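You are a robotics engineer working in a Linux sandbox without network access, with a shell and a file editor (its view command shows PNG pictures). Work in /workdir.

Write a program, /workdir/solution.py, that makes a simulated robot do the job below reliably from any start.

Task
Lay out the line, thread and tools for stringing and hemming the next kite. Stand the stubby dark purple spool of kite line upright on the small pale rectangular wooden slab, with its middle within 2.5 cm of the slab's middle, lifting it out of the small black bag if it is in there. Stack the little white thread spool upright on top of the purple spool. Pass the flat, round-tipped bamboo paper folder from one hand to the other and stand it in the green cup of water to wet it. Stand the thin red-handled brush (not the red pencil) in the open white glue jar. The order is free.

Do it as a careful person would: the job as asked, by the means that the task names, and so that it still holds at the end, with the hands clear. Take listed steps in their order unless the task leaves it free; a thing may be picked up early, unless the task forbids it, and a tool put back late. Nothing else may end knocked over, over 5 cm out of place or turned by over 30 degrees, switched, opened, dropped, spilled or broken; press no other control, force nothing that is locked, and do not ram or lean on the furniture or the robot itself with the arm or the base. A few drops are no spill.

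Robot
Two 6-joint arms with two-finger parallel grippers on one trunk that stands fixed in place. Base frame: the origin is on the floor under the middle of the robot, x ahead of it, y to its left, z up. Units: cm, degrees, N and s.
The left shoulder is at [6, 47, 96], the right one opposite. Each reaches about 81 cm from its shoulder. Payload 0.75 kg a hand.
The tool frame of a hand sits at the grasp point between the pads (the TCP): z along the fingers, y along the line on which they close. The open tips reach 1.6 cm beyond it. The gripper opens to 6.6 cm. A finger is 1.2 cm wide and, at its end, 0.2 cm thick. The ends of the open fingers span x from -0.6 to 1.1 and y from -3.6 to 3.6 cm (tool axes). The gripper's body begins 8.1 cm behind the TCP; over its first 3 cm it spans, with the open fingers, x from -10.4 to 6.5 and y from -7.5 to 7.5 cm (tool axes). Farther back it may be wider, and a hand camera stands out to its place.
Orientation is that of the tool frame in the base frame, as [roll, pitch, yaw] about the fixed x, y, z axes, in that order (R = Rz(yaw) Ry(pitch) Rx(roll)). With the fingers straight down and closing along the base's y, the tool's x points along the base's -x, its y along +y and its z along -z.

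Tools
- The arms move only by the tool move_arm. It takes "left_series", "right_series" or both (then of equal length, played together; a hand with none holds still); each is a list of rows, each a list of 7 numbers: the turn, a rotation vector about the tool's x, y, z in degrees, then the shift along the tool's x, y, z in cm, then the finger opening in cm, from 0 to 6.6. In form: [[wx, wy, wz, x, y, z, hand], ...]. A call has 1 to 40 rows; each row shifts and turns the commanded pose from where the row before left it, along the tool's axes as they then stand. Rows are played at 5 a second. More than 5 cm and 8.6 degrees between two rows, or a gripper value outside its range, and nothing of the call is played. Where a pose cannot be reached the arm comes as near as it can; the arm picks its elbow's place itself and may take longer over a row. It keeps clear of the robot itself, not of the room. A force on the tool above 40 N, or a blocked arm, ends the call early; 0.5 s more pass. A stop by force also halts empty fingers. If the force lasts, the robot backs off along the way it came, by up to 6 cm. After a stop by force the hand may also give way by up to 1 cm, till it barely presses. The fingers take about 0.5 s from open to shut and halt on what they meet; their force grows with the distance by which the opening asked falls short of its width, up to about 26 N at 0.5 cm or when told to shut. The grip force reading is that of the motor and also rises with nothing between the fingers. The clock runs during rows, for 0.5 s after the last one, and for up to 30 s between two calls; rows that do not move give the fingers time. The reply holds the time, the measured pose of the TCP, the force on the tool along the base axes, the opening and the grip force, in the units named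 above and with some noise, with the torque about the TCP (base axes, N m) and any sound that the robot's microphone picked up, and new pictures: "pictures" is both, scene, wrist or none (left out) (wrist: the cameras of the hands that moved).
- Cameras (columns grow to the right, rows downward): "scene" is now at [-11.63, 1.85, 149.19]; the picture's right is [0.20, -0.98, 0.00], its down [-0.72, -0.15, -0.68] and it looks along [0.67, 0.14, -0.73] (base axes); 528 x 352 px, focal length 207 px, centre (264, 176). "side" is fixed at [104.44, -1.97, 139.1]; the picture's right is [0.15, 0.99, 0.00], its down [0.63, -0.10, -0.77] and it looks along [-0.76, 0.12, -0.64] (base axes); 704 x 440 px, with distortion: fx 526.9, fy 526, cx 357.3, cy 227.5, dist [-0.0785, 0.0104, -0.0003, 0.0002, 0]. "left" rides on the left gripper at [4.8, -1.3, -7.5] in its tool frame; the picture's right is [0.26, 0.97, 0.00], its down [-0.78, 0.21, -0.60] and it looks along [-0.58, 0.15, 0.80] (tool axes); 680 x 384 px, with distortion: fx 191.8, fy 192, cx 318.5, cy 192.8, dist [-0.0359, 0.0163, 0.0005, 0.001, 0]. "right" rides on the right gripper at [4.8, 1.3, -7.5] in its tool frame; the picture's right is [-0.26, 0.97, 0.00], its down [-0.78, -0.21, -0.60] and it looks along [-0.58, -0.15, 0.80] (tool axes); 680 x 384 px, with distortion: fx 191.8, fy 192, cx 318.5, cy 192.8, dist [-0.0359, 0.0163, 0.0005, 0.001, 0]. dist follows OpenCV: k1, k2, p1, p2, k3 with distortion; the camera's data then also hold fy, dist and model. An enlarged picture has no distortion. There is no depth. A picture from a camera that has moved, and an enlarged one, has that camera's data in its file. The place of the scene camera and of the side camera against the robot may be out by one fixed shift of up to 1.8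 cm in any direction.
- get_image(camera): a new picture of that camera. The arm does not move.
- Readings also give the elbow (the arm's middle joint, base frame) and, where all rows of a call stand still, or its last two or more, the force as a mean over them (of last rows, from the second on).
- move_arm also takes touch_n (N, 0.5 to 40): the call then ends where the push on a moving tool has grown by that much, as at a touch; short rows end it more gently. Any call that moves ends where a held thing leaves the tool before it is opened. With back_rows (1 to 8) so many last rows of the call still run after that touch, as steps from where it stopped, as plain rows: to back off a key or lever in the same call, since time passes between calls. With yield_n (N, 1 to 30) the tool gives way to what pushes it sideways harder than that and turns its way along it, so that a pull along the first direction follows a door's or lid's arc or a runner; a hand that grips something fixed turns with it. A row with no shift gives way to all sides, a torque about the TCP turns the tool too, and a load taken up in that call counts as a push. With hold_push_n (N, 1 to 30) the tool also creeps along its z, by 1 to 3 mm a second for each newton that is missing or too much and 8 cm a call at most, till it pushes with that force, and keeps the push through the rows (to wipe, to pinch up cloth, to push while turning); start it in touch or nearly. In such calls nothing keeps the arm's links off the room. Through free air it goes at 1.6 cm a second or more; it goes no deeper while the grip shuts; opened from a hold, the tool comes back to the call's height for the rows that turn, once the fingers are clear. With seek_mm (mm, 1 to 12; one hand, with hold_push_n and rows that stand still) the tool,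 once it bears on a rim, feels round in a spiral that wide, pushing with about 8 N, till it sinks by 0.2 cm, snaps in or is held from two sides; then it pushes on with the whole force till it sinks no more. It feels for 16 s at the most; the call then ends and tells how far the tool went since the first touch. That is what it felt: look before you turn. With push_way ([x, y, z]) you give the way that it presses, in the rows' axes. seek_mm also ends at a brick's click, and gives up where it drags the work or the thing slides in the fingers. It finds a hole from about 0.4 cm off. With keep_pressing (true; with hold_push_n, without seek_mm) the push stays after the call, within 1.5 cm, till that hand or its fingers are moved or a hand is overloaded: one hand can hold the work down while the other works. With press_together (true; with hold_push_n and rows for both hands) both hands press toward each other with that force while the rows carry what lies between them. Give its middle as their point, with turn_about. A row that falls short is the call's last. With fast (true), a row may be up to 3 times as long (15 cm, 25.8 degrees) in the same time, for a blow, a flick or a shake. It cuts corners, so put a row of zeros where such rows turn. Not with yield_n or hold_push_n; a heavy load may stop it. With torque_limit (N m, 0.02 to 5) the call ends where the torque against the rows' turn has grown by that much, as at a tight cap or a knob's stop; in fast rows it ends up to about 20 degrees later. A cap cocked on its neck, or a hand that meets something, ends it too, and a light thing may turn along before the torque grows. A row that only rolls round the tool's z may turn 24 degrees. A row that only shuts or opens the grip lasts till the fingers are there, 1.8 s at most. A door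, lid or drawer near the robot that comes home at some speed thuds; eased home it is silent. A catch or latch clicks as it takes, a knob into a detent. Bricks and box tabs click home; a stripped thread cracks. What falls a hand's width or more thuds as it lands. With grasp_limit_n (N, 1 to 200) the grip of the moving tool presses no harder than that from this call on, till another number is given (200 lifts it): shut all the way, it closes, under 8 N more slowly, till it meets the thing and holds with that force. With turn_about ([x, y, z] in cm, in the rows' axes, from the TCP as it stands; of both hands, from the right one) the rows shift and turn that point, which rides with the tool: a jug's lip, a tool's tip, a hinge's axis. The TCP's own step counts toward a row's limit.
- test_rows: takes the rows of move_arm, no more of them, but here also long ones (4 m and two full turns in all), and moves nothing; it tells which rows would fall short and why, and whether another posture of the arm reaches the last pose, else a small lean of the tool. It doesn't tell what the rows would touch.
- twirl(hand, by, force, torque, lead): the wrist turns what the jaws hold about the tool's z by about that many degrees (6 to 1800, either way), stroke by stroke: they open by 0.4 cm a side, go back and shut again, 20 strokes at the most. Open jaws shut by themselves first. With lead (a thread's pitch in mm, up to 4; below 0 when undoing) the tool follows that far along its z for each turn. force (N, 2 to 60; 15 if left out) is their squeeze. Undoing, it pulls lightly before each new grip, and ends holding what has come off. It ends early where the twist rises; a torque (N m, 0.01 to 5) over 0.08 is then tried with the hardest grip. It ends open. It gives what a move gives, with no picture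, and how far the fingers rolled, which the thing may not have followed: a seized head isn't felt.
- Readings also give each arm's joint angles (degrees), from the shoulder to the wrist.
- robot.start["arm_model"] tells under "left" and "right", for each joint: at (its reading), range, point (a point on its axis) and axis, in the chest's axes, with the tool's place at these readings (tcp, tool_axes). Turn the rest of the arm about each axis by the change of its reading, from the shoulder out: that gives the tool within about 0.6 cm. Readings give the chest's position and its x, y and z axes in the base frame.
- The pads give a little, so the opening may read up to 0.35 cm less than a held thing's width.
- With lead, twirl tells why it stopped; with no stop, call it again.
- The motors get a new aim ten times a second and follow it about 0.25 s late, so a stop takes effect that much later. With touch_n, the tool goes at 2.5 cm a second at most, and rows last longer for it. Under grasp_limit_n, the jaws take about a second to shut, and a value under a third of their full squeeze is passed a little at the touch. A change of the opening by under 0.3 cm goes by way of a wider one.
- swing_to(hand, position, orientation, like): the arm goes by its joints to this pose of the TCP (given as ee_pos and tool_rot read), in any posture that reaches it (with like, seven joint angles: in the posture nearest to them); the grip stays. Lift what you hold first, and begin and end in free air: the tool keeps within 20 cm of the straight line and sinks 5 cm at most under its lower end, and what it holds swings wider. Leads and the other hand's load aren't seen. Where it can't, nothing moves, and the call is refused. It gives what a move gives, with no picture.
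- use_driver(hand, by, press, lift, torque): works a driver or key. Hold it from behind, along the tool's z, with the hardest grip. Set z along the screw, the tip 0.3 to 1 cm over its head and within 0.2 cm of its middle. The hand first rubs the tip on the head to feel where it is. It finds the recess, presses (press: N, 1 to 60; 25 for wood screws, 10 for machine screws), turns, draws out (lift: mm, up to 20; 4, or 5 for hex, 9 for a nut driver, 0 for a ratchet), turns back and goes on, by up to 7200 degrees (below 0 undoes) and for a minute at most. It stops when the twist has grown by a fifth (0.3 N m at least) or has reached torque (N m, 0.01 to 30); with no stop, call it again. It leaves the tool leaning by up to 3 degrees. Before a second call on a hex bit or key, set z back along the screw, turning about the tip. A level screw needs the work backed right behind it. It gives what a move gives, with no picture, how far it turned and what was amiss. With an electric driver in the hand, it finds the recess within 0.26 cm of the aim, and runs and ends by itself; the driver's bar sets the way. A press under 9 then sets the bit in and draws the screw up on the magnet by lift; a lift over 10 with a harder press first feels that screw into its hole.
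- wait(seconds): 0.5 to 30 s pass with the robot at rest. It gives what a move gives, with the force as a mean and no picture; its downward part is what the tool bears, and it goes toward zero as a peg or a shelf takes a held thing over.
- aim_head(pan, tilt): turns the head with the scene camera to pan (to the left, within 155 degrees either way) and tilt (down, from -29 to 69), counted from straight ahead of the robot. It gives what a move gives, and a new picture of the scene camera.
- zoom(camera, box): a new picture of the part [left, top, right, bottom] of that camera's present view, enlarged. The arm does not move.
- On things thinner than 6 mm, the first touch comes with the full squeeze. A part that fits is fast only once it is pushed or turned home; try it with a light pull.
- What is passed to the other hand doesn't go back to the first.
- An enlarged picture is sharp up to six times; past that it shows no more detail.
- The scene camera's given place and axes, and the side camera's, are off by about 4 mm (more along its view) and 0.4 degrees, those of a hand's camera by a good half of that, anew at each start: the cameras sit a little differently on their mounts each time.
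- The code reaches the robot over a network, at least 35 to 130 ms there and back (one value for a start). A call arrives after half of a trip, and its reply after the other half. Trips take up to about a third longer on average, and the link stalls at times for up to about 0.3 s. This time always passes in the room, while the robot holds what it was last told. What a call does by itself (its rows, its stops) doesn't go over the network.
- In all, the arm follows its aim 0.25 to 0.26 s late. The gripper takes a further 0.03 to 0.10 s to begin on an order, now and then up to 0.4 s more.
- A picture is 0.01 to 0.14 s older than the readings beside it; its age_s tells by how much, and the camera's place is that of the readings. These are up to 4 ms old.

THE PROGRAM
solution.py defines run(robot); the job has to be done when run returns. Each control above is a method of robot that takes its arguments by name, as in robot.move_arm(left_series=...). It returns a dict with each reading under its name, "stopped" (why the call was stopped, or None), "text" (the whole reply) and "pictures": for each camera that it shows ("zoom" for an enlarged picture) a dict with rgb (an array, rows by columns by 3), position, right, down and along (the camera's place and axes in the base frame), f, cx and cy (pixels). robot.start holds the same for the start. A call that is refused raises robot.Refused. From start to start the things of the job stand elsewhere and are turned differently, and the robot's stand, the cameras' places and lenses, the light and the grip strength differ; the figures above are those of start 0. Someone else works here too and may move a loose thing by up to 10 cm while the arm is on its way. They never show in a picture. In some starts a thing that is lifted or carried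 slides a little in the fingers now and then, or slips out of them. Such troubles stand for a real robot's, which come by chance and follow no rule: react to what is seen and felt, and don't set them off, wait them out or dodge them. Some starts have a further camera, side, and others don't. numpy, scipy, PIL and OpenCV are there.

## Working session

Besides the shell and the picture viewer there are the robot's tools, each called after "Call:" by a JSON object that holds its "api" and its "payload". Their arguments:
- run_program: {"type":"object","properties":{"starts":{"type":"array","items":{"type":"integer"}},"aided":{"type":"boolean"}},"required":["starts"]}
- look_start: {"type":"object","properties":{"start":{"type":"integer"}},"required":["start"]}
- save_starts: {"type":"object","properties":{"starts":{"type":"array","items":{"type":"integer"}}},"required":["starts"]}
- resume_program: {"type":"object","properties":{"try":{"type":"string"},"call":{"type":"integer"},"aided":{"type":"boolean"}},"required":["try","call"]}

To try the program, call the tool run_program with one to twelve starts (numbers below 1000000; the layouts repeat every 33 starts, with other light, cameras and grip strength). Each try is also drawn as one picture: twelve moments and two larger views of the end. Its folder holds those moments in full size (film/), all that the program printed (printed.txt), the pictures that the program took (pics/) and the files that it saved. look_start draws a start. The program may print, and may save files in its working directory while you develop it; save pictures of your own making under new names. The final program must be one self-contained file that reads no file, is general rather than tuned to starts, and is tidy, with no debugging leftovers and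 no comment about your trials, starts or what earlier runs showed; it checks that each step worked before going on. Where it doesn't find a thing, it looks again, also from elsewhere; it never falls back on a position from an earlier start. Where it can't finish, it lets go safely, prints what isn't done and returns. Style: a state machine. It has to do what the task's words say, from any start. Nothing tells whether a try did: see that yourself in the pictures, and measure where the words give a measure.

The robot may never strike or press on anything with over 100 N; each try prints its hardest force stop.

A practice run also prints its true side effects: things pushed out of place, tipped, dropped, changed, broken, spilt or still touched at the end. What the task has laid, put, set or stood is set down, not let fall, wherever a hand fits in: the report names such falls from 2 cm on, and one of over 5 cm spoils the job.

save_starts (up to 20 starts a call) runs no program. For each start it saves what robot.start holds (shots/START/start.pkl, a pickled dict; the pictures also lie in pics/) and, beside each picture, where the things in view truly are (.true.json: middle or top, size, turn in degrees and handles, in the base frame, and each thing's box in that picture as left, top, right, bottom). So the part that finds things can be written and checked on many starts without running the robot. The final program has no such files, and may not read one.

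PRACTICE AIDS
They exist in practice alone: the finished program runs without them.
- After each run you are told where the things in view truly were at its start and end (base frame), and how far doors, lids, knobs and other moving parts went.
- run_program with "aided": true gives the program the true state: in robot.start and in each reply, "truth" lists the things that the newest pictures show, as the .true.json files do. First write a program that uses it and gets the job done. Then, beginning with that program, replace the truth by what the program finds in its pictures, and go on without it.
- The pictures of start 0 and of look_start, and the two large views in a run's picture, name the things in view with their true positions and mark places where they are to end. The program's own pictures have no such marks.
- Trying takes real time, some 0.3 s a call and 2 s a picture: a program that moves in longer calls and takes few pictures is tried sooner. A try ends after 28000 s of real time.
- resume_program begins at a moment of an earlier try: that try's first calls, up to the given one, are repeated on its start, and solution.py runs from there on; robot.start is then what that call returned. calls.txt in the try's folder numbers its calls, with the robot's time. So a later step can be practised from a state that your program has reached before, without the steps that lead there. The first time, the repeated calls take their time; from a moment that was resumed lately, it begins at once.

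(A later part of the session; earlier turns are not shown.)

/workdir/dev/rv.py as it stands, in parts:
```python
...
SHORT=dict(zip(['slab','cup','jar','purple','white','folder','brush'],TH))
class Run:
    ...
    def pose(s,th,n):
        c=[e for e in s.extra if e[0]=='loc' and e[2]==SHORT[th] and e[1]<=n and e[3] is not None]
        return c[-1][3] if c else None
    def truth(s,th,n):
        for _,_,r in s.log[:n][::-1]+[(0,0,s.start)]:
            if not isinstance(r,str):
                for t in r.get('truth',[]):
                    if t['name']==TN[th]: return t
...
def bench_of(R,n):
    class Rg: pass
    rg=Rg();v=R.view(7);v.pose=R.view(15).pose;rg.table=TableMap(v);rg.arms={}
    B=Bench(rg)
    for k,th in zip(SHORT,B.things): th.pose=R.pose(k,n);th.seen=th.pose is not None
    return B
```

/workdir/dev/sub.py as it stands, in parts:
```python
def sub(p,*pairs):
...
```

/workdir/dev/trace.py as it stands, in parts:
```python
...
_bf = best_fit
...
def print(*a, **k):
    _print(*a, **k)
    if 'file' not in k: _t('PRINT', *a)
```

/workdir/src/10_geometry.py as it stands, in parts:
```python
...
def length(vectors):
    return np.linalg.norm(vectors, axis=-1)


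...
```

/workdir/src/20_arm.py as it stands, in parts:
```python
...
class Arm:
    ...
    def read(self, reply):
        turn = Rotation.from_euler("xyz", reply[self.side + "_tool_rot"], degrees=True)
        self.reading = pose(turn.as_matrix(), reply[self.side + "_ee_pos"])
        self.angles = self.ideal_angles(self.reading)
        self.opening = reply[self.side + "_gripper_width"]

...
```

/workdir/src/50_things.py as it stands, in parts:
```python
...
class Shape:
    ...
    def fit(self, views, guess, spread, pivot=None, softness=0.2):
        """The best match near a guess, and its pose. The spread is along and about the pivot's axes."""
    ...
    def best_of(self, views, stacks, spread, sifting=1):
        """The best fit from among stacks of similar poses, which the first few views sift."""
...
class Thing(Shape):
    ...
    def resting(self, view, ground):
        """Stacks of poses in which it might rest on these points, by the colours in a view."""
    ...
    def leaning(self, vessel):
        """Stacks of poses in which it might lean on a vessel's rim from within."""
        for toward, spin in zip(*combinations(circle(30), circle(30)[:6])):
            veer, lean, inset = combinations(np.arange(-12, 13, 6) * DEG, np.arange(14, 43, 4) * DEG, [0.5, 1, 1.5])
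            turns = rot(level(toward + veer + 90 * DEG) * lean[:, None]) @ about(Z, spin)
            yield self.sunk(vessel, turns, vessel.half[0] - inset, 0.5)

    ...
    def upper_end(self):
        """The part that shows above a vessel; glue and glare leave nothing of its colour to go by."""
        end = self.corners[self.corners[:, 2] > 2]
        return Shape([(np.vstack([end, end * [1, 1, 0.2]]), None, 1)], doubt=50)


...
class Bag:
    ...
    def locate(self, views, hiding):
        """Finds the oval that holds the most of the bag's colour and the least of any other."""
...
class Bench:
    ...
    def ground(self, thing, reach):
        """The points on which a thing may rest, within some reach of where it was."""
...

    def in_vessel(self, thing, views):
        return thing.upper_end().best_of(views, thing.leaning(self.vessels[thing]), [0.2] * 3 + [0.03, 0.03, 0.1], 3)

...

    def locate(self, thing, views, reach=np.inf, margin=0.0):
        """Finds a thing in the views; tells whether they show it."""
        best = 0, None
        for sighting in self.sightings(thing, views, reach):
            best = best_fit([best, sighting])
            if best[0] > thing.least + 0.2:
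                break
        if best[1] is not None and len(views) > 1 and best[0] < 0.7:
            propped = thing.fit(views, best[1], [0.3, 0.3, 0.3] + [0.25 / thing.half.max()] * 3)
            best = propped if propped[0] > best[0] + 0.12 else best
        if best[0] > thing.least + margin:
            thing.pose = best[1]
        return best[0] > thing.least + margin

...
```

```bash
cd /workdir && cat dev/tlean.py && cat dev/rv.py && cat dev/trace.py dev/quiet.py && cat dev/sub.py && ls runs 2>/dev/null | head -100; ls
```

```text
"""stick-in-vessel search on all survey views"""
exec(open('/workdir/dev/rv.py').read())
from multiprocessing import Pool
def surveys(R): return [n for n in sorted(R.vinfo) if n>7 and R.vinfo[n][5][1]>800]
def job(d):
    R=Run(d.split('/')[-1]);out=[]
    S=surveys(R);B=bench_of(R,16)
    for n in sorted(set(S[:2]+S[-3:-1])):
        V=[R.view(k) for k in (n,n-5,n-4)]
        for k,v in (('folder','cup'),('brush','jar')):
            th,ve=getattr(B,k),getattr(B,v);ve.pose=R.pose(v,n);t=R.truth(k,n)
            m,at=B.in_vessel(th,V)
            c=np.array(t['centre'])-R.truth(v,n)['centre']+ve.place
            out.append((k,t['centre'][2]>76,round(m,2),'%s/%d'%(R.name[-3:],n),round(float(length(at[:3,3]-c)),1)))
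    P=B.rig.table.points[B.rig.table.top];o=np.array(R.truth('slab',16)['centre'])-B.slab.place
    return out,(R.name[-3:],np.round(P.min(0)+o)[:2].tolist(),np.round(P.max(0)+o)[:2].tolist())
cv2.setNumThreads(1)
res=Pool(2).map(job,sorted(sum([glob.glob('/workdir/runs/'+a) for a in sys.argv[1:]],[])))
rows=sorted(sum([r[0] for r in res],[]))
for k in ('folder','brush'):
    print(k,'true ',[r[2:] for r in rows if r[:2]==(k,True)][:12],'off',[r[2:] for r in rows if r[:2]==(k,True) and r[4]>1.5])
    print(k,'false',[r[2:4] for r in rows if r[:2]==(k,False)][-6:])
if os.environ.get('TOP'): print(*[r[1] for r in res])
"""views and poses recorded in a run"""
exec(open('/workdir/dev/lib.py').read())
TH={t.name:t for t in make_things()}
SHORT=dict(zip(['slab','cup','jar','purple','white','folder','brush'],TH))
class Run:
    def __init__(s,name):
        name=sorted(glob.glob(f'/workdir/runs/*{name}'))[-1].split('/')[-1]
        s.start,s.log,s.extra=load(name);s.name=name;s.cache={}
        s.vinfo={e[1]:e for e in s.extra if e[0]=='view'}
    def view(s,n):
        if n in s.cache: return s.cache[n]
        _,_,P,clear,wood,shape=s.vinfo[n];name,k,r=s.log[n-1]
        pic=list(r['pictures'].values())[0]
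        if pic['rgb'].shape!=shape:
            t=[s.log[i][2]['pictures']['zoom'] for i in range(n-4,n)]
            pic=dict(t[0],rgb=stitch([stitch([a['rgb'] for a in row],1) for row in (t[:2],t[2:])],0))
        v=View(pic,P);v.clear=np.float32(np.unpackbits(clear)[:shape[0]*shape[1]].reshape(shape[:2]));v.wood=wood;v.cam=k['camera']
        s.cache[n]=v;return v
    def pose(s,th,n):
        c=[e for e in s.extra if e[0]=='loc' and e[2]==SHORT[th] and e[1]<=n and e[3] is not None]
        return c[-1][3] if c else None
    def truth(s,th,n):
        for _,_,r in s.log[:n][::-1]+[(0,0,s.start)]:
            if not isinstance(r,str):
                for t in r.get('truth',[]):
                    if t['name']==TN[th]: return t
def draw(th,view,at,half,out=260,dots=True,label=None,centre=None):
    im,M=crop(view,at[:3,3] if centre is None else centre,half,out,gamma=.8);nearer=[]
    if dots:
      for part in sorted(th.parts,key=lambda part:view.pixel_size(apply(at,part[0]).mean(0))):
        e=Edge(view,at,part,nearer);nearer.append(e)
        for p in view.project(apply(at,e.points)): cv2.circle(im,tuple(np.int32((M@np.r_[p,1])*16).tolist()),14,(0,255,0),-1,cv2.LINE_AA,4)
    if label: cv2.putText(im,str(label),(3,14),0,.45,(0,255,255),1,cv2.LINE_AA)
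    return im
def T_(n): return TH[SHORT[n]]
def calls(R,state,thing):
    """call ranges of the states in the trace"""
    L=[l for l in open(f'/workdir/runs/{R.name}/trace.txt') if ' == ' in l]+['9999 == END']
    return [(int(a.split()[0]),int(b.split()[0])) for a,b in zip(L,L[1:]) if state in a and SHORT[thing] in a]
def views_in(R,a,b): return [n for n in sorted(R.vinfo) if a<n<=b]
def bench_of(R,n):
    class Rg: pass
    rg=Rg();v=R.view(7);v.pose=R.view(15).pose;rg.table=TableMap(v);rg.arms={}
    B=Bench(rg)
    for k,th in zip(SHORT,B.things): th.pose=R.pose(k,n);th.seen=th.pose is not None
    return B


# ---- development trace
import time as _time
_TR = [open('trace.txt', 'w', buffering=1)]
_N = [0]; _LAST = [0]; _EXTRA = []
np.set_printoptions(precision=2, suppress=True, linewidth=200, floatmode='fixed')
def _t(*a): print('%3d' % _N[0], *a, file=_TR[0])
def _wrap(cls, name, before=None, after=None):
    f = getattr(cls, name)
    def g(self, *a, **k):
        m = before(self, *a, **k) if before else None
        r = f(self, *a, **k)
        if after: after(self, r, m, *a, **k)
        return r
    setattr(cls, name, g)
def _count(self, *a, **k): _N[0] += 1
_TRUE = {}; _W = [None]; _FR = []; _BAG0 = []
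_TN = dict(zip(['slab', 'cup', 'glue jar', 'purple spool', 'white spool', 'paper folder', 'brush'], ['dye sample board', 'rinse cup', 'glue jar', 'line spool', 'thread spool', 'bamboo paper folder', 'glue brush']))
def _true(th):
    if not _FR:
        ok = [t for t in _W[0].bench.things if t.seen and _TN[t.name] in _TRUE and length(t.place - _TRUE[_TN[t.name]]['centre']) < 3.5]
        _FR.append(np.polyfit([complex(*_TRUE[_TN[t.name]]['centre'][:2]) for t in ok], [complex(*t.place[:2]) for t in ok], 1))
    t = _TRUE[_TN[th.name]]; c = np.polyval(_FR[0], complex(*t['centre'][:2]))
    return np.array([c.real, c.imag, t['centre'][2]]), t
def _held():
    w = _W[0]
    if not _TRUE or w is None or not w.bench.slab.seen: return ''
    _true(w.bench.slab); b = _TRUE.get('small open bag'); o = ''
    if b:
        if not _BAG0: _BAG0.append(np.array(b['centre']))
        if length(b['centre'] - _BAG0[-1]) > .25: _BAG0.append(np.array(b['centre'])); o = ' BAG %s' % (b['centre'] - _BAG0[0])
    if w.grip is None: return o
    th = w.step.thing; P = w.arm.pose @ w.grip; c, t = _true(th)
    a = (np.arcsin if th.is_stick else np.arccos)(min(1, abs(P[2, 2]))) / DEG
    return 'HELD %s %.0f/%d' % ((c - P[:3, 3]) @ w.arm.pose[:3, :3], a, t['tilt']) + o
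_wrap(Worker, '__init__', lambda self, r: _W.__setitem__(0, self))
def _called(self, r, m, c, **k):
    for t in r.get('truth', []): _TRUE[t['name']] = t
    if r.get('stopped'): _t('STOP', r['stopped'])
    for l in r.get('text', '').split('\n'):
        if 'sound' in l.lower() or 'heard' in l.lower(): _t('SOUND', l[:150])
_wrap(Rig, 'call', _count, _called)
for _s in State: _wrap(Worker, _s.name.lower(), lambda self, n=_s.name: _t('==', n, self.step and self.step.thing.name, self.arm and self.arm.side, 'cpu %.0f' % _time.process_time()))
_bf = best_fit
def best_fit(f):
    r = _bf(f); _LAST[0] = r[0]; return r
def _desc(P): return '%s ax%s' % (P[:3, 3], P[:3, 2])
_wrap(Bench, 'locate', lambda self, th, *a, **k: th.pose, lambda self, r, m, th, views, *a, **k: (
    _t('  loc', th.name, r, '%.2f' % _LAST[0], _desc(th.pose) if r else '', 'd%.2f' % length(th.place - m[:3, 3]) if r and m is not None else ''),
    _EXTRA.append(('loc', _N[0], th.name, th.pose, _LAST[0]))))
_wrap(Worker, 'refit_grip', lambda self, v: self.grip, lambda self, r, m, v: (
    _t('  refit %.2f' % _LAST[0], difference(self.grip, m) * [1, 1, 1, 57, 57, 57], 'w', self.arm.opening, _held()), _EXTRA.append(('refit', _N[0], self.step.thing.name, self.arm.pose, m, self.grip, _true(self.step.thing) if _TRUE else None)),
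    _EXTRA.append(('loc', _N[0], self.step.thing.name, self.arm.pose @ self.grip, _LAST[0]))))
_wrap(Arm, 'learn', lambda self, *a: self.pose, lambda self, r, m, c, cov: _t('  learn', self.side, difference(self.pose, m) * [1, 1, 1, 57, 57, 57], 'res %.2f sd %.2f' % (length(difference(c @ inv(self.camera), self.pose)[:3]), np.sqrt(np.trace(cov[:3, :3])))))
def _ht(P): return 'tilt %.0f head %.0f' % (np.arccos(min(1, -P[2, 2])) / DEG, bearing(-P[:3, 0] + P[:3, 2] * 0) / DEG)
_wrap(Rig, 'move', None, lambda self, r, m, arm, stops, *a, **k: _t('  move', arm.side, len(stops), stops[-1][:3, 3], _ht(stops[-1]), 'err', difference(arm.pose, stops[-1])[:3], 'slack %.0f' % arm.slack(arm.pose), _held()))
_wrap(Rig, 'grip', None, lambda self, r, m, arm, *o: _t('  grip', arm.side, arm.opening))
_wrap(Planner, 'picking', None, lambda self, r, m, arm, th, *a: _t('  plan', th.name, arm.side, '%.2f' % r.cost, (_ht(r.pose) + ' hold %.1f' % (inv(th.pose) @ r.pose)[2, 3]) if r else ''))
_wrap(Bag, 'locate', None, lambda self, r, *a: _t('  bag', self.place, self.rim is not None and self.place - self.home))
_wrap(Bag, 'stirred', None, lambda self, r, m, a, b: _t('  stirred', r, dilate(erode(a * b < -0.08, 1), 1).sum() * .16, _TRUE and _TRUE['small open bag']['centre'] - _BAG0[0]))
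_wrap(Planner, 'poking', None, lambda self, r, m, arm, *a: _t('  poke', arm.side, '%.2f' % r.cost, _ht(r.pose) if r else ''))
def _viewed(self, v, m, *a, **k): _EXTRA.append(('view', _N[0], v.pose, np.packbits(v.clear > .5), v.wood, v.rgb.shape))
_wrap(Rig, 'hand_view', None, _viewed); _wrap(Rig, 'scene_view', None, _viewed)
_print = print
def print(*a, **k):
    _print(*a, **k)
    if 'file' not in k: _t('PRINT', *a)


def _fin(self, *a):
    if not _TRUE: return
    T = {k: _TRUE[v] for k, v in zip('slab cup jar purple white folder brush'.split(), _TN.values())}
    def rel(a, b): return '%s %s t%d' % (a, np.round(np.subtract(T[a]['centre'], T[b]['centre']), 1).tolist(), T[a]['tilt'])
    print('|'.join(rel(*p) for p in (('purple', 'slab'), ('white', 'purple'), ('folder', 'cup'), ('brush', 'jar'))[:len(self.steps)]),
          'bag', np.round(_TRUE['small open bag']['centre'] - _BAG0[0], 1).tolist(), 'tries', [s.tries for s in self.steps], self.bag_pushes)
    try:
        self.rig.call('aim_head', pan=150.0, tilt=-25.0)
        for arm, s in zip(self.arms, (1, -1)):
            self.rig.swing(arm, pose(hand_turn(s * 40 * DEG, 70 * DEG), [42, s * 62, 116]))
            self.rig.swing(arm, pose(hand_turn(s * 80 * DEG, 100 * DEG), [20, s * 95, 125]))
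    except Setback as e: _t(e)
_wrap(Worker, 'finish', None, _fin)
def sub(p,*pairs):
    p='/workdir/'+p;s=open(p).read()
    for a,b in pairs:
        if isinstance(a,tuple):
            assert s.count(a[0])==1,(p,a[0],s.count(a[0]))
            i=s.index(a[0]);j=s.index(a[1],i+1);s=s[:i]+b+s[j:]
        else:
            assert s.count(a)==1,(p,a,s.count(a))
            s=s.replace(a,b)
    open(p,'w').write(s)
003_start0
004_start0
004_start12
004_start14
004_start7
005_start2
005_start35
006_start100
006_start101
006_start102
006_start103
006_start104
006_start105
006_start106
006_start107
006_start108
006_start109
006_start99
007_start100
007_start99
008_start101
008_start103
008_start106
008_start109
008_start111
008_start112
008_start113
008_start119
009_start134
009_start138
009_start139
009_start142
009_start150
009_start153
009_start156
009_start157
010_start138
010_start140
010_start141
010_start142
010_start143
010_start147
010_start148
010_start149
010_start151
010_start153
010_start154
010_start157
011_start172
011_start175
011_start186
011_start190
011_start208
011_start223
012_start201
012_start203
012_start212
012_start221
012_start224
012_start225
012_start226
012_start227
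012_start228
012_start229
012_start230
012_start241
build.sh
dev
keep
pics
runs
shots
solution.py
src
start0
```

```bash
cd /workdir && cat src/30_view.py
```

```text
# ---------------------------------------------------------------- pictures

# From red, green and blue to brightness, red over blue, and green over both.
OPPONENT = np.float32([[1 / 3, 1 / 3, 1 / 3], [1, 0, -1], [-0.5, 1, -0.5]]).T

# Colours as boxes (lowest, highest) of those three, in logarithms and counted from the table's.
COLOURS = {
    "wood": ((-0.55, -0.24, -0.09), (0.55, 0.24, 0.09)),
    "plain wood": ((-0.6, -0.16, -0.035), (0.6, 0.16, 0.035)),
    "pale": ((0.1, -0.36, 0.01), (3, 0.3, 0.2)),
    "white": ((-0.25, -0.7, -0.045), (3, -0.22, 0.05)),
    "light": ((0.2, -0.75, -0.06), (3, 0.1, 0.2)),
    "green": ((-0.6, -3, 0.08), (3, -0.6, 1)),
    "red": ((-0.9, 0.15, -1), (1.4, 3, -0.1)),
    "purple": ((-1.6, -0.7, -0.6), (1.2, 0, -0.065)),
    "mauve": ((-1.4, -0.85, -0.6), (3, -0.1, -0.015)),
    "grey": ((-4, -0.8, -0.075), (0.35, -0.2, 0.05)),
    "black": ((-4, -0.7, -0.075), (-0.3, -0.12, 0.05)),
    "dark": ((-5, -1, -0.2), (-0.9, 0, 0.2)),
}
COLOUR_FADE = np.float32([0.25, 0.12, 0.04])


def blur(image, sigma):
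    return cv2.GaussianBlur(image, (0, 0), sigma)


def sample(image, pixels, outside=0):
    """Values of an image at any array of (column, row) places."""
    flat = pixels.reshape(-1, 2).astype(np.float32)
    padded = np.pad(flat, ((0, 1024 - len(flat) % 1024), (0, 0))).reshape(-1, 1024, 2)
    values = cv2.remap(image, padded, None, cv2.INTER_LINEAR, borderValue=outside)
    return values.reshape(-1, *image.shape[2:])[:len(flat)].reshape(pixels.shape[:-1] + image.shape[2:])


def disc(radius):
    return cv2.getStructuringElement(cv2.MORPH_ELLIPSE, (2 * round(radius) + 1,) * 2)


def erode(mask, radius):
    return cv2.erode(np.uint8(mask), disc(radius)) > 0


def dilate(mask, radius):
    return cv2.dilate(np.uint8(mask), disc(radius)) > 0


def likeness(colour, name):
    """From 0 to 1: how well colours, counted from the table's, fit a named one."""
    low, high = np.float32(COLOURS[name])
    depth = np.minimum(colour - low, high - colour) / COLOUR_FADE
    return np.clip(np.minimum(np.minimum(depth[..., 0], depth[..., 1]), depth[..., 2]) + 0.5, 0, 1)


def stitch(images, axis):
    """Joins neighbouring pictures, evening out their exposures at the seams."""
    whole = np.float32(images[0])
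    for image in map(np.float32, images[1:]):
        gain = np.median((whole.take(-1, axis) + 1) / (image.take(0, axis) + 1), 0)
        whole = np.concatenate([whole, image * gain], axis)
    return whole


def camera_pose(picture):
    axes = np.array([picture["right"], picture["down"], picture["along"]]).T
    return pose(Rotation.from_matrix(axes).as_matrix(), picture["position"])


class View:
    """A picture, the camera that took it, and the part of it that the robot leaves clear."""

    def __init__(self, picture, camera):
        self.rgb, self.pose = picture["rgb"], camera
        self.focal = np.float32([picture["f"], picture.get("fy", picture["f"])])
        self.centre = np.float32([picture["cx"], picture["cy"]]) - 0.5
        self.distortion = picture.get("dist")
        self.clear = np.ones(self.rgb.shape[:2], np.float32)
        self.wood = None
        self.masks, self.softened = {}, {}

    @cached_property
    def colour(self):
        return blur(np.log(self.rgb.astype(np.float32) + 6) @ OPPONENT, 0.8)

    @cached_property
    def tone(self):
        """The picture on a scale on which light and dark edges count about alike."""
        return blur(np.sqrt(self.rgb.astype(np.float32)) @ OPPONENT * np.float32([1, 1.5, 2.5]), 0.8)

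    @cached_property
    def sharp_edges(self):
        """Cosine and sine of twice each edge's direction, scaled by how plain the edge is."""
        gx, gy = [cv2.Scharr(self.tone, -1, dx, 1 - dx, scale=1 / 32) for dx in (1, 0)]
        xx, yy, xy = [product @ np.ones(3, np.float32) for product in (gx * gx, gy * gy, gx * gy)]
        return np.dstack([yy - xx, -2 * xy]) * (self.clear / (blur(xx + yy, 2) + 0.01))[..., None]

    def edges(self, softness):
        """The edges, spread over about this many pixels."""
        softness = round(softness)
        if softness and softness not in self.softened:
            self.softened[softness] = blur(self.sharp_edges, softness) * float(np.hypot(1, softness / 1.3))
        return self.softened.get(softness, self.sharp_edges)

    def mask(self, name):
        if name not in self.masks:
            self.masks[name] = likeness(self.colour - self.wood, name)
        return self.masks[name]

    def project(self, points, camera=None):
        camera = np.float32(self.pose if camera is None else camera)
        x, y, depth = camera[:3, :3].T @ np.float32(points).reshape(-1, 3).T + inv(camera)[:3, 3:]
        depth = np.maximum(depth, 1e-3)
        x, y = np.clip(x / depth, -4, 4), np.clip(y / depth, -4, 4)
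        if self.distortion is not None:
            k1, k2, p1, p2 = map(float, self.distortion[:4])
            r2 = x * x + y * y
            gain = 1 + k1 * r2 + k2 * r2 * r2 + 2 * p1 * y + 2 * p2 * x
            x, y = x * gain + p2 * r2, y * gain + p1 * r2
        pixels = [value * focal + centre for value, focal, centre in zip((x, y), self.focal, self.centre)]
        return np.stack(pixels, -1).reshape(np.shape(points)[:-1] + (2,))

    def pixel_size(self, point):
        return float(length(point - self.pose[:3, 3]) / self.focal[0])

    def without(self, bodies):
        """The clear part of the picture, less what these convex bodies hide."""
        clear = self.clear.copy()
        for local in (apply(inv(self.pose), corners) for corners in bodies):
            if local[:, 2].max() > 1:
                pixels = local[:, :2] / np.maximum(local[:, 2:], 0.3) * self.focal + self.centre
                hull = cv2.convexHull(np.int32(pixels))
                cv2.polylines(cv2.fillConvexPoly(clear, hull, 0), [hull], True, 0, 5)
        return clear


def mount_error(views):
    """How far a hand's camera sits off its given place, from the outline of the open fingers.

    The views are posed in the tool frame.
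    """
    points, tangents = [], []
    for mirror in ([1, 1, 1], [1, -1, 1]):
        front, back = np.array([0.9, 3.3, 1.58]), np.array([-0.13, 3.3, 1.58])
        for start, run, count in ((front, back - front, 10), (back, [-0.65, 0, -4], 20),
                                  (front - 0.03 * Y, [0.465, 1.83, -3], 20)):
            points.append((start + np.outer(np.linspace(0.08, 0.92, count), run)) * mirror)
            tangents.append(np.tile(unit(np.multiply(run, mirror)), (count, 1)))
    points, tangents = np.vstack(points), np.vstack(tangents)
    along = views[0].project(points + 0.05 * tangents) - views[0].project(points)
    across = unit(along[:, ::-1] * [1, -1])

    def contrast(errors, gap):
        pixels = views[0].project(points - errors[:, None])
        steps = [sample(v.tone, pixels + gap * across) - sample(v.tone, pixels - gap * across) for v in views]
        return np.sqrt(length(np.array(steps))).mean((0, 2))

    rough = climb(lambda e: contrast(e, 2.5), [0.22, 0.18, 0.3], rounds=2, tries=1500)
    return rough + climb(lambda e: contrast(rough + e, 1), [0.05, 0.05, 0.1], rounds=7)


class TableMap:
    """The table top's extent and wood grain, against which the hands' cameras are located."""

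    CORNER, SIZE = np.array([14.0, -50.0]), np.array([68.0, 112.0])
    CELL = 0.4
    LEVELS = ((CELL, 0.4, 1.6), (CELL / 2, 0.18, 0.9))  # cell, finest and coarsest grain

    def __init__(self, view):
        self.layers = []
        for stage, (cell, _, _) in enumerate(self.LEVELS):
            xs, ys = [np.arange(low, low + size, cell) for low, size in zip(self.CORNER, self.SIZE)]
            points = np.float32(lattice(xs, ys, [TABLE])).reshape(len(xs), len(ys), 3)
            pixels = view.project(points)
            colour = sample(blur(view.colour, cell * 5), pixels)
            middle = (np.abs(points[..., :2] - self.CORNER - self.SIZE / 2) < self.SIZE / 4).all(-1)
            loose, plain = [likeness(colour - np.median(colour[middle], 0), name) * sample(view.clear, pixels) > 0.5
                            for name in ("wood", "plain wood")]
            patches = ndimage.label(erode(plain, 0.8 / cell))[0]
            large = dilate((patches > 0) & (np.bincount(patches.ravel())[patches] * cell ** 2 > 40), 0.8 / cell)
            wood = erode(loose, 0.6 / cell) & large
            self.layers.append((points, self.grain(colour, wood, stage), wood))
            if stage == 0:
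                outline = cv2.boxPoints(cv2.minAreaRect(np.int32(np.argwhere(large)[:, ::-1])))
                self.top = dilate(cv2.fillConvexPoly(np.zeros(wood.shape, np.uint8), np.int32(outline), 1), 1)
                self.points, self.bare, self.roomy = points, points[wood], points[erode(large, 3.5 / cell)]

    def colour_in(self, view):
        """The table's colour in a view; None if it shows too little of it."""
        pixels = view.project(self.bare)
        colours = sample(view.colour, pixels)[sample(view.clear, pixels) > 0.99]
        colours = colours[colours[:, 1] > 0.15]
        return np.median(colours, 0) if len(colours) > 80 else None

    def grain(self, colour, wood, stage):
        cell, fine, coarse = self.LEVELS[stage]
        weight = np.float32(wood)

        def smooth(image, size):
            return blur(image * weight, size / cell) / (blur(weight, size / cell) + 1e-4)

        band = smooth(colour[..., 0], fine) - smooth(colour[..., 0], coarse)
        return band / np.sqrt(smooth(band * band, 1.5 * coarse) + 0.015 ** 2) * weight

    def window(self, camera, stage):
        """The part of the map that a hand's camera sees in useful detail."""
        cell, radius = self.LEVELS[stage][0], min(40, 10 + 1.5 * (camera[2, 3] - TABLE))
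        middle = np.clip(camera[:2, 3] + camera[:2, 2] * radius * 0.5 - self.CORNER, 0, self.SIZE)
        low, high = np.int32(np.maximum(middle - radius, 0) / cell), np.int32((middle + radius) / cell)
        return [layer[low[0]:high[0], low[1]:high[1]] for layer in self.layers[stage]]

    def rectify(self, view, camera, points, stage):
        """The grain that a view shows at these table points, where it does, and how sharply."""
        cell, pixels = self.LEVELS[stage][0], view.project(points, camera)
        rays = points - np.float32(camera[:3, 3])
        footprint = (rays * rays).sum(-1) / np.abs(rays[..., 2]) / view.focal[0]
        colour = sample(view.colour, pixels)
        wood = likeness(blur(colour, 0.8) - view.wood, "wood") * sample(view.clear, pixels) > 0.5
        wood = erode(wood & (footprint < 0.7), 0.4 / cell)
        return self.grain(colour, wood, stage), wood, rays, 1 / (1 + (footprint / 0.3) ** 2)

    def search(self, view, turns, reach):
        """The likeliest camera poses among these turns, each shifted to where it fits best."""
        cell, camera = self.CELL, view.pose
        points, known, _ = self.window(camera, 0)
        seen, _, rays, weight = self.rectify(view, camera, points, 0)
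        seen, pad, size = np.float32(seen * weight), int(reach / cell), seen.shape[::-1]
        known = np.pad(known, pad)
        marks = np.float32([[0.3, 0.3], [0.7, 0.3], [0.7, 0.7], [0.3, 0.7]]) * np.float32(size)
        sights = rays[0, 0] + np.c_[marks[:, ::-1] * cell, np.zeros(4)]
        found = []
        for turn in rot(turns):
            turned = sights @ turn.T
            landed = (turned * (sights[:, 2:] / turned[:, 2:]) - rays[0, 0])[:, 1::-1] / cell
            warped = cv2.warpPerspective(seen, cv2.getPerspectiveTransform(marks, np.float32(landed)), size)
            match = cv2.matchTemplate(known, warped, cv2.TM_CCORR) / (np.linalg.norm(warped) + 1e-6)
            shift = (np.array(np.unravel_index(match.argmax(), match.shape)) - pad) * cell
            found.append((match.max(), pose(turn @ camera[:3, :3], camera[:3, 3] + np.r_[shift, 0])))
        return [camera for _, camera in sorted(found, key=lambda entry: -entry[0])[:4]]

    def align(self, view, camera, stage):
        """Gauss-Newton fit of a camera's pose. Gives the correlation, pose and covariance."""
        cell = self.LEVELS[stage][0]
        points, known, mapped = self.window(camera, stage)
        for _ in range(20):
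            seen, wood, rays, weight = self.rectify(view, camera, points, stage)
            use = erode(wood & mapped, 1)
            if weight[use].sum() * cell ** 2 < 25:
                return 0, camera, None
            gx, gy = [slope[use] for slope in np.gradient((seen + known) / 2, cell)]
            a, b, rays, weight = seen[use], known[use], rays[use], weight[use]
            pull = np.stack([gx, gy, -(gx * rays[:, 0] + gy * rays[:, 1]) / rays[:, 2]], 1)
            slope, trust = np.float64(np.hstack([pull, np.cross(rays, pull)])), weight / (1 + (a - b) ** 2)
            normal = slope.T @ (slope * trust[:, None]) + np.diag([5] * 3 + [2000] * 3)
            step = 1.4 * np.linalg.solve(normal, slope.T @ (trust * (a - b)))
            camera = pose(rot(step[3:]) @ camera[:3, :3], camera[:3, 3] + step[:3])
            if length(step[:3]) + 20 * length(step[3:]) < 0.08 * cell:
                break
        match = (weight * a * b).sum() / np.sqrt((weight * a * a).sum() * (weight * b * b).sum())
        return match, camera, inv(normal) * 1.5 * max(0.1, 1 - match) / cell ** 2

    def locate(self, view):
        """The true pose of a hand's camera and its covariance; None where the grain won't tell."""
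        steps = np.arange(-6, 7, 3) * DEG
        for turns, reach in ((np.zeros((1, 3)), 2), (lattice(steps, steps, np.arange(-9, 10, 3) * DEG), 5)):
            for guess in self.search(view, turns, reach):
                match, camera, _ = self.align(view, guess, 0)
                if match > 0.55:
                    match, camera, covariance = self.align(view, camera, 1)
                    if match > 0.5:
                        return camera, covariance
        return None
```

```bash
cd /workdir && cat > /tmp/e.py <<'EOF'
exec(open('dev/sub.py').read())
sub('src/50_things.py',(('    def in_vessel(self','    def locate(self, thing'),'''    def in_vessel(self, stick, views, bar):
        """The fit of a stick that leans in its vessel, scored so that a match at the bar just counts."""
        poses = stick.leaning(self.vessels[stick])
        match, at = stick.upper_end().best_of(views, poses, [0.2, 0.2, 0.2, 0.03, 0.03, 0.1], sifting=3)
        return match + stick.least - bar, at

    def sightings(self, thing, views, reach):
        """Fits of a thing, the likeliest first: where it was, at rest anywhere, in its vessel."""
        known = thing.pose is not None
        put_in = known and thing.is_stick and thing.stands
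        if known:
            yield self.in_vessel(thing, views, 0.32) if put_in else thing.fit(views, thing.pose, thing.sliding)
        for view in views:
            yield thing.best_of(sorted(views, key=lambda other: other is not view),
                                thing.resting(view, self.ground(thing, reach)), thing.sliding)
        if known and not put_in and thing.is_stick and self.vessels[thing].seen:
            yield self.in_vessel(thing, views, 0.45)

'''))
EOF
python3 /tmp/e.py
cat > dev/scores.py <<'EOF'
import sys,glob,re,collections,numpy as np
D=collections.defaultdict(list)
for d in sorted(sum([glob.glob('/workdir/runs/'+a) for a in sys.argv[1:]],[])):
    st=''
    for l in open(d+'/trace.txt'):
        if ' == ' in l: st=l.split()[2]
        m=re.match(r'\s*(\d+)\s+loc (.*) (True|False) (\S+)(?: \[.*\] ax\[(.*)\])?',l)
        if m:
            up=m[5] and abs(float(m[5].split()[2]))>.6
            D[m[2],'survey' if st in('survey','start') else 'other',m[3],bool(up)].append((float(m[4]),d[-3:]+'/'+m[1]))
for k in sorted(D):
    v=sorted(D[k]);print(k,len(v),'med',v[len(v)//2][0],*['%.2f@%s'%x for x in v[:5]])
EOF
python3 dev/scores.py '012*'
```

```text
('brush', 'other', 'True', False) 51 med 0.79 0.50@228/31 0.56@230/15 0.58@226/15 0.59@230/31 0.61@229/15
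('brush', 'other', 'True', True) 57 med 0.64 0.45@226/125 0.45@226/150 0.46@226/51 0.50@226/91 0.55@230/100
('cup', 'other', 'True', True) 86 med 0.72 0.48@227/150 0.48@227/210 0.48@227/270 0.49@227/117 0.49@227/170
('glue jar', 'other', 'True', True) 86 med 0.7 0.58@221/98 0.59@221/141 0.59@221/154 0.59@221/63 0.60@221/123
('paper folder', 'other', 'False', False) 30 med 0.49 0.37@227/348 0.38@227/223 0.39@227/163 0.39@227/203 0.39@227/243
('paper folder', 'other', 'True', False) 68 med 0.81 0.54@225/169 0.56@203/135 0.56@203/222 0.58@203/169 0.59@203/188
('paper folder', 'other', 'True', True) 34 med 0.67 0.55@241/183 0.56@227/355 0.56@241/91 0.57@212/120 0.57@227/117
('purple spool', 'other', 'True', False) 5 med 0.62 0.52@212/101 0.54@212/98 0.62@212/50 0.62@212/95 0.64@212/15
('purple spool', 'other', 'True', True) 116 med 0.64 0.31@226/150 0.35@226/137 0.41@227/315 0.41@227/335 0.41@228/156
('slab', 'other', 'True', True) 98 med 0.91 0.66@226/7 0.69@226/15 0.70@226/112 0.70@226/150 0.71@226/51
('white spool', 'other', 'False', False) 1 med 0.3 0.30@203/179
('white spool', 'other', 'True', True) 98 med 0.81 0.68@241/183 0.72@203/220 0.72@229/142 0.74@203/201 0.74@225/169
```

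```bash
cd /workdir && cat > dev/tsurvey.py <<'EOF'
"""replay of all surveys with the present source"""
exec(open('/workdir/dev/rv.py').read())
from multiprocessing import Pool
LAST=[0];_bf=best_fit
def best_fit(f):
    r=_bf(f);LAST[0]=r[0];return r
def surveys(R): return [n for n in sorted(R.vinfo) if n>7 and R.vinfo[n][5][1]>800]
def job(d):
    R=Run(d.split('/')[-1]);out=[]
    S=surveys(R);B=bench_of(R,16)
    for th in B.things: th.pose=None;th.seen=False
    B.slab.pose=R.pose('slab',16)
    fr=np.polyfit([complex(*R.truth(k,16)['centre'][:2]) for k in SHORT],[complex(*R.pose(k,16)[:2,3]) for k in SHORT],1) if all(R.pose(k,16) is not None for k in SHORT) else [1,complex(*(R.pose('slab',16)[:2,3]-R.truth('slab',16)['centre'][:2]))]
    for n in S[:7]:
        V=[R.view(k) for k in (n,n-5,n-4)]
        for k,th in zip(SHORT,B.things):
            t=R.truth(k,n);c=np.polyval(fr,complex(*t['centre'][:2]));c=np.array([c.real,c.imag,t['centre'][2]])
            if th.is_stick and c[2]>76: th.pose=pose(place=c)
            t0=time.process_time()
            th.seen=B.locate(th,V)
            out.append((k,bool(th.is_stick and c[2]>76),round(LAST[0],2),'%s/%d'%(R.name[-3:],n),round(float(length(th.place-c)),1) if th.seen else 99,time.process_time()-t0))
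        R.cache={}
    return out
cv2.setNumThreads(1)
import time
rows=sorted(sum(Pool(2).map(job,sorted(sum([glob.glob('/workdir/runs/'+a) for a in sys.argv[1:]],[]))),[]))
for key in sorted({r[:2] for r in rows}):
    rr=[r for r in rows if r[:2]==key]
    print(key,len(rr),'med',rr[len(rr)//2][2],'t%.1f'%np.mean([r[5] for r in rr]),*['%.2f@%s'%r[2:4] for r in rr[:5]],'OFF',[r[2:5] for r in rr if r[4]>1.5])
EOF
time OMP_NUM_THREADS=1 python3 dev/tsurvey.py '012*' '007*' '008*' '010*'
```

```text
('brush', False) 66 med 0.76 t0.4 0.56@203/67 0.56@230/15 0.57@226/15 0.59@229/15 0.67@111/15 OFF [(0.56, '203/67', 2.1)]
('brush', True) 66 med 0.61 t0.5 0.43@226/150 0.43@226/51 0.46@226/125 0.47@226/91 0.51@t99/115 OFF []
('cup', False) 132 med 0.72 t0.2 0.48@227/150 0.49@227/117 0.49@227/170 0.49@227/97 0.50@227/190 OFF []
('folder', False) 49 med 0.83 t3.1 0.66@221/15 0.72@154/15 0.74@226/15 0.75@226/51 0.77@157/15 OFF []
('folder', True) 83 med 0.84 t1.6 0.66@227/97 0.68@225/134 0.69@225/169 0.70@225/90 0.71@112/88 OFF []
('jar', False) 132 med 0.69 t0.2 0.56@221/98 0.57@221/63 0.58@221/15 0.58@221/154 0.59@221/123 OFF []
('purple', False) 132 med 0.65 t0.5 0.13@113/119 0.13@113/84 0.28@106/139 0.30@106/15 0.31@106/64 OFF [(0.13, '113/119', 99), (0.13, '113/84', 99)]
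('slab', False) 132 med 0.92 t0.8 0.65@106/114 0.65@106/139 0.66@106/89 0.69@226/15 0.70@226/150 OFF []
('white', False) 132 med 0.83 t0.3 0.69@151/15 0.71@100/151 0.72@225/169 0.73@229/142 0.74@106/139 OFF []
real	5m29.895s
user	9m43.248s
sys	0m18.880s
```

```bash
cd /workdir && sed -i "s/st=l.split()\[2\]/st=l.split()[2].lower()/; s/'survey' if st in('survey','start') else 'other'/'survey' if st in('survey','start') else st/" dev/scores.py && python3 dev/scores.py '012*' '011*' '008*' '007*' | grep -v survey; sed -n 1,200p src/60_plan.py
```

```text
('brush', 'pick', 'True', False) 64 med 0.79 0.50@228/31 0.59@230/31 0.63@226/31 0.63@230/28 0.64@119/133
('brush', 'search', 'False', False) 16 med 0.15 0.00@100/121 0.00@100/123 0.00@100/158 0.00@100/160 0.00@t99/122
('cup', 'place', 'True', True) 22 med 0.77 0.56@230/87 0.57@227/84 0.63@119/50 0.63@226/78 0.64@221/50
('glue jar', 'place', 'False', False) 3 med 0.06 0.05@103/104 0.06@103/100 0.09@103/108
('glue jar', 'place', 'True', True) 23 med 0.75 0.49@103/112 0.59@221/141 0.61@t99/102 0.63@106/101 0.67@101/100
('paper folder', 'pick', 'False', False) 10 med 0.4 0.37@227/348 0.38@227/223 0.39@227/163 0.39@227/203 0.39@227/243
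('paper folder', 'pick', 'True', False) 48 med 0.84 0.60@212/56 0.61@221/30 0.66@221/27 0.68@229/57 0.72@229/54
('paper folder', 'place', 'False', False) 3 med 0.49 0.43@203/154 0.49@203/207 0.49@203/210
('paper folder', 'search', 'True', False) 14 med 0.6 0.56@203/135 0.56@203/222 0.58@203/169 0.59@203/188 0.60@227/172
('paper folder', 'search', 'True', True) 7 med 0.74 0.63@225/136 0.63@225/92 0.69@241/123 0.74@109/170 0.77@109/136
('purple spool', 'pick', 'True', False) 4 med 0.55 0.52@212/101 0.54@212/98 0.55@113/69 0.57@113/66
('purple spool', 'pick', 'True', True) 70 med 0.66 0.35@172/30 0.42@172/27 0.43@227/128 0.47@227/123 0.48@106/67
('purple spool', 'place', 'False', False) 2 med 0.08 0.07@113/109 0.08@113/106
('purple spool', 'place', 'True', True) 21 med 0.52 0.32@t99/138 0.35@226/137 0.46@106/126 0.46@109/155 0.49@119/171
('purple spool', 'search', 'False', False) 6 med 0.18 0.17@113/123 0.17@113/126 0.18@113/88 0.18@113/91 0.21@113/86
('purple spool', 'search', 'True', False) 2 med 0.32 0.32@113/128 0.32@113/93
('purple spool', 'unsnag', 'True', True) 4 med 0.74 0.53@186/48 0.62@223/46 0.74@190/46 0.75@241/110
('slab', 'place', 'True', True) 28 med 0.85 0.67@106/76 0.67@109/86 0.70@226/112 0.72@212/107 0.76@208/43
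('white spool', 'pick', 'False', False) 1 med 0.3 0.30@203/179
('white spool', 'pick', 'True', True) 43 med 0.8 0.74@112/91 0.74@112/94 0.74@203/201 0.74@227/276 0.75@101/119
# ---------------------------------------------------------------- planning

HOVER = 7.0  # how far above a grip the hand stops to look
RETREAT = 7.0  # how far a hand draws back from what it has let go


def gap_to(points, poses, corners):
    """For each pose of a convex body: about how far it stays from the nearest of the points."""
    faces = np.unique(ConvexHull(corners).equations.round(3), axis=0)
    heights = np.float32(faces @ inv(poses)).reshape(-1, 4) @ np.float32(np.c_[points, np.ones(len(points))].T)
    return heights.reshape(len(poses), len(faces), len(points)).max(1).min(1)


def room_for(corners, poses, obstacles):
    """The same, with the table as a further obstacle."""
    return np.minimum(gap_to(obstacles, poses, corners), apply(poses, corners)[..., 2].min(-1) - TABLE)


def hand_room(poses, opening, obstacles):
    """The room around a hand. Only its fingers may come near things and down to the table."""
    parts = hand_parts(opening)
    return np.min([gap_to(obstacles, poses, part) for part in parts[:2]]
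                  + [room_for(part, poses, obstacles) - 0.5 for part in parts[2:]], 0)


def effort(arm, poses, ways, opening, obstacles):
    """A cost for each tool pose, with its ways in and out; infinite where it can't be taken."""
    stations = [poses] + [shifted(poses, way) for way in ways]
    slack = np.min([arm.slack(station) for station in stations], 0)
    cost, fit = np.full(len(poses), np.inf), slack > 1.5
    room = np.min([hand_room(station[fit], opening, obstacles) for station in stations], 0)
    tilt = np.arccos(np.clip(-poses[fit, 2, 2], -1, 1))
    cost[fit] = np.where(room > 0.1, 6 / (slack[fit] + 3) + 0.5 / (np.abs(room) + 0.3) + 0.4 * tilt ** 2, np.inf)
    return cost


@dataclass
class Places:
    """Poses to which a thing may be brought, the ways back from them, and their own costs."""

    poses: np.ndarray
    ways: np.ndarray
    costs: np.ndarray


@dataclass
class Choice:
    """A tool pose, or a thing's pose with the way back from it, and what it costs."""

    cost: float = np.inf
    pose: np.ndarray = None
    way: np.ndarray = None

    def __bool__(self):
        return bool(np.isfinite(self.cost))


class Planner:
    """Chooses grips, places and ways that are within reach and clear of everything else."""

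    # The second hand takes the folder's square end, in line with it and by its flat faces.
    END_GRIPS = pose(about(Z, [90 * DEG, -90 * DEG]) @ about(X, 180 * DEG), 5.75 * Z) @ pose(place=-PAD_MIDDLE * X)

    def __init__(self, bench):
        self.bench = bench
        self.snagged = []  # the lines on which the jaws closed when the bag came along

    def pick_opening(self, thing):
        return thing.width + (0.8 if self.bench.bag.touches(thing) else 1.7)

    @staticmethod
    def release_opening(thing):
        return min(OPEN, thing.width + 2.2)

    @staticmethod
    def way_out(thing, tools):
        """A stick is left by drawing straight back, a spool by rising."""
        return -RETREAT * tools[..., :3, 2] if thing.is_stick else RETREAT * Z

    def grips(self, arm, thing, holds):
        """Tool poses that take a thing at these places along its axis, and their costs."""
        headings = circle(15) if thing.stands else bearing(thing.pose[:3, 2]) + circle(180)
        heading, tilt, hold = combinations(headings, np.arange(-40, 57, 8) * DEG, holds)
        turns, points = hand_turn(heading, tilt), apply(thing.pose, np.outer(hold, Z))
        bag, by_bag = self.bench.bag, self.bench.bag.touches(thing)
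        under = np.minimum(0.6 if by_bag else 1.3, points[:, 2] - self.bench.support(points, thing.width / 2 + 0.8))
        pads = PAD_MIDDLE * X + np.outer(FINGERTIP - (under - 0.55 * np.abs(np.sin(tilt))) / np.cos(tilt), Z)
        poses = pose(turns, points) @ pose(place=-pads)
        costs = effort(arm, poses, [HOVER * Z], self.pick_opening(thing), self.bench.obstacles(thing, not by_bag))
        costs += (0.2 if thing.is_stick else 1.2) * tilt ** 2 + 0.05 * np.abs(hold - holds[0])
        if by_bag:
            side = -1 if bag.holds(thing) else 1  # both fingers belong on the spool's side of the wall
            for finger in (-1, 1):
                costs += 1.5 * np.exp(-0.5 * side * bag.gap(points + finger * turns[..., 1] * thing.half[0]))
            costs += 0.6 * np.maximum(turns[:, 0, 0], 0)  # so that the hand's motor doesn't hide the bag
            for jaws in self.snagged:
                costs += 1.5 * (turns[..., 1] @ jaws) ** 8
        return poses, costs

    def poking(self, arm, tips, headings, opening, ways, ignored=None):
        """The best tool pose that brings the fingertips to a point by the bag, and on by these ways."""
        heading, veer, tilt = combinations(headings, np.arange(-30, 31, 15) * DEG, np.arange(-40, 41, 10) * DEG)
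        poses = pose(hand_turn(heading + veer, tilt), tips) @ pose(place=[-PAD_MIDDLE, 0, -FINGERTIP])
        costs = effort(arm, poses, ways, opening, self.bench.obstacles(ignored, False)) + 3 * veer ** 2 + 2 * tilt ** 2
        return Choice(costs.min(), poses[costs.argmin()])

    def goals(self, thing, target):
        """Where a thing may end: a stick slightly aslant in its vessel, a spool upright on top."""
        if thing.is_stick:
            toward, lean, spin = combinations(circle(30), [11 * DEG, 19 * DEG], circle(30))
            turns = about(Z, toward) @ about(Y, lean) @ about(Z, spin + toward / 2)
            poses = thing.sunk(target, turns, np.full(len(turns), target.half[0] - 2.05), 0.75)
            to_mouth = target.top - apply(poses, [-thing.half[2] * Z])[:, 0]
            return Places(poses, 1.3 * to_mouth, 2 * (lean - 11 * DEG))
        yaw, flip = combinations(circle(15), circle(180))
        poses = pose(about(Z, yaw) @ about(X, flip), target.top + Z * (thing.half[2] + 0.05))
        return Places(poses, np.tile(3 * Z, (len(poses), 1)), np.zeros(len(poses)))

    def spare_places(self, arm, thing):
        """Free places on the table, from which a lying thing is easy to stand up."""
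        points, obstacles = self.bench.rig.table.roomy, self.bench.obstacles(thing)
        index, veer, spin = combinations(np.arange(0, len(points), len(points) // 40 + 1), circle(45), circle(180))
        reach = points[index] - arm.shoulder
        upright = thing.stands and not thing.is_stick
        turns = about(Z, veer) @ about(X, spin) if upright else lying(bearing(-reach) + veer) @ about(Z, spin)
        poses = pose(turns, points[index] + Z * (thing.half[2 if upright else 0] + 0.1))
        room = gap_to(obstacles, poses, lattice(*np.outer(thing.half, [-1, 1])))
        costs = np.abs(length(reach[:, :2]) - 52) / 8 + (0 if upright else 3 * (1 - np.cos(veer)))
        return Places(poses, np.tile(4 * Z, (len(poses), 1)), np.where(room > 2.5, costs, np.inf))

    def meetings(self, giver, taker):
        """Where the folder may be held out for the other hand to take it."""
        folder, obstacles = self.bench.folder, self.bench.obstacles(self.bench.folder)
        x, y, z, veer, slope, spin = combinations([-5, 2, 9], [-12, -3, 6], [9, 13, 19], [-25 * DEG, 0, 25 * DEG],
                                                  [35 * DEG, 50 * DEG], circle(180))
        turns = about(Z, bearing(taker.shoulder - giver.shoulder) + veer) @ about(Y, 90 * DEG - slope) @ about(Z, spin)
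        poses = pose(turns, np.c_[self.bench.rig.table.roomy[:, 0].min() + 12 + x, y, TABLE + z])
        costs = np.min([self.taking_effort(taker, poses @ grip) for grip in self.END_GRIPS], 0) + 0.05 * z
        room = room_for(lattice(*np.outer(folder.half, [-1, 1])), poses, obstacles)
        standing = np.array([thing.place for thing in self.bench.things[1:] if thing.seen and thing.stands])
        costs += 3 / (length((poses[:, None, :3, 3] - standing)[..., :2]).min(1) + 1)
        return Places(poses, np.zeros((len(poses), 3)), np.where(room > 2, costs, np.inf))

    def taking_effort(self, taker, tools):
        return effort(taker, tools, [-RETREAT * tools[:, :3, 2]], OPEN, self.bench.obstacles(self.bench.folder))

    def room_between_hands(self, tool):
        """How far a hand that holds the folder so, in its frame, stays from the taking hand."""
        points = np.vstack([filled(part, 2) for part in hand_parts(self.release_opening(self.bench.folder))])
        return np.min([gap_to(points, inv(tool) @ grip, part) for grip in self.END_GRIPS for part in hand_parts(4)], 0)

    def placing(self, arm, thing, grip, places):
        """The best of the places for a thing that sits in the tool frame at `grip`."""
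        usable = np.flatnonzero(np.isfinite(places.costs))
        tools, ways = places.poses[usable] @ inv(grip), places.ways[usable]
        if not len(usable):
            return Choice()
        costs = places.costs[usable] + effort(arm, tools, [ways, self.way_out(thing, tools)],
                                              self.release_opening(thing), self.bench.obstacles(thing))
        sight = unit(tools[:, :3, 3] - self.bench.rig.head["position"])
        costs += 2.5 * np.maximum((tools[:, :3, 2] * sight)[:, :2].sum(1), 0) ** 2  # such a hand blocks the view
        return Choice(costs.min(), places.poses[usable][costs.argmin()], ways[costs.argmin()])

    def picking(self, arm, thing, holds, places, to_pass=False):
        """The best grip by which a thing can be both taken and brought to one of the places."""
        poses, costs = self.grips(arm, thing, holds)
        if to_pass:
            room = self.room_between_hands(inv(thing.pose) @ poses)
            costs += np.where(room > 1.5, 2 / np.maximum(room, 1.5), np.inf)
        best = Choice()
        for i in np.argsort(costs):
            if costs[i] + places.costs.min() + 0.4 >= best.cost:
                break
            cost = costs[i] + self.placing(arm, thing, inv(poses[i]) @ thing.pose, places).cost
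            if cost < best.cost:
                best = Choice(cost, poses[i])
        return best

    def way(self, arm, target, opening, load=None, grip=None):
        """Stops on the lowest way to a target that keeps the hand and its load well clear."""
        obstacles, start, ways = self.bench.obstacles(load), arm.pose, []
        for height in np.arange(min(start[2, 3], target[2, 3]), max(start[2, 3], target[2, 3], 98) + 6, 3):
            stops = [shifted(end, Z * (height - end[2, 3])) for end in (start, target) if end[2, 3] < height] + [target]
            poses = route(arm, stops)
            room = hand_room(poses, opening, obstacles)
            room = np.minimum(room, poses[:, 2, 3] - FINGERTIP - TABLE)
            if load:
                room = np.minimum(room, room_for(lattice(*np.outer(load.half, [-1, 1])), poses @ grip, obstacles))
            from_ends = np.minimum(*[length((poses - end)[:, :2, 3]) + length((poses - end)[:, :3, :3]).sum(1) * 4
                                     for end in (start, target)])
            lack = np.max(np.minimum(2.5, min(room[0], room[-1]) - 0.3 + from_ends) - room)
            ways.append((max(lack, 0) + 0.3 * max(0, -arm.slack(poses).min()), stops))
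            if ways[-1][0] == 0:
                break
        return min(ways, key=lambda entry: entry[0])[1]
```

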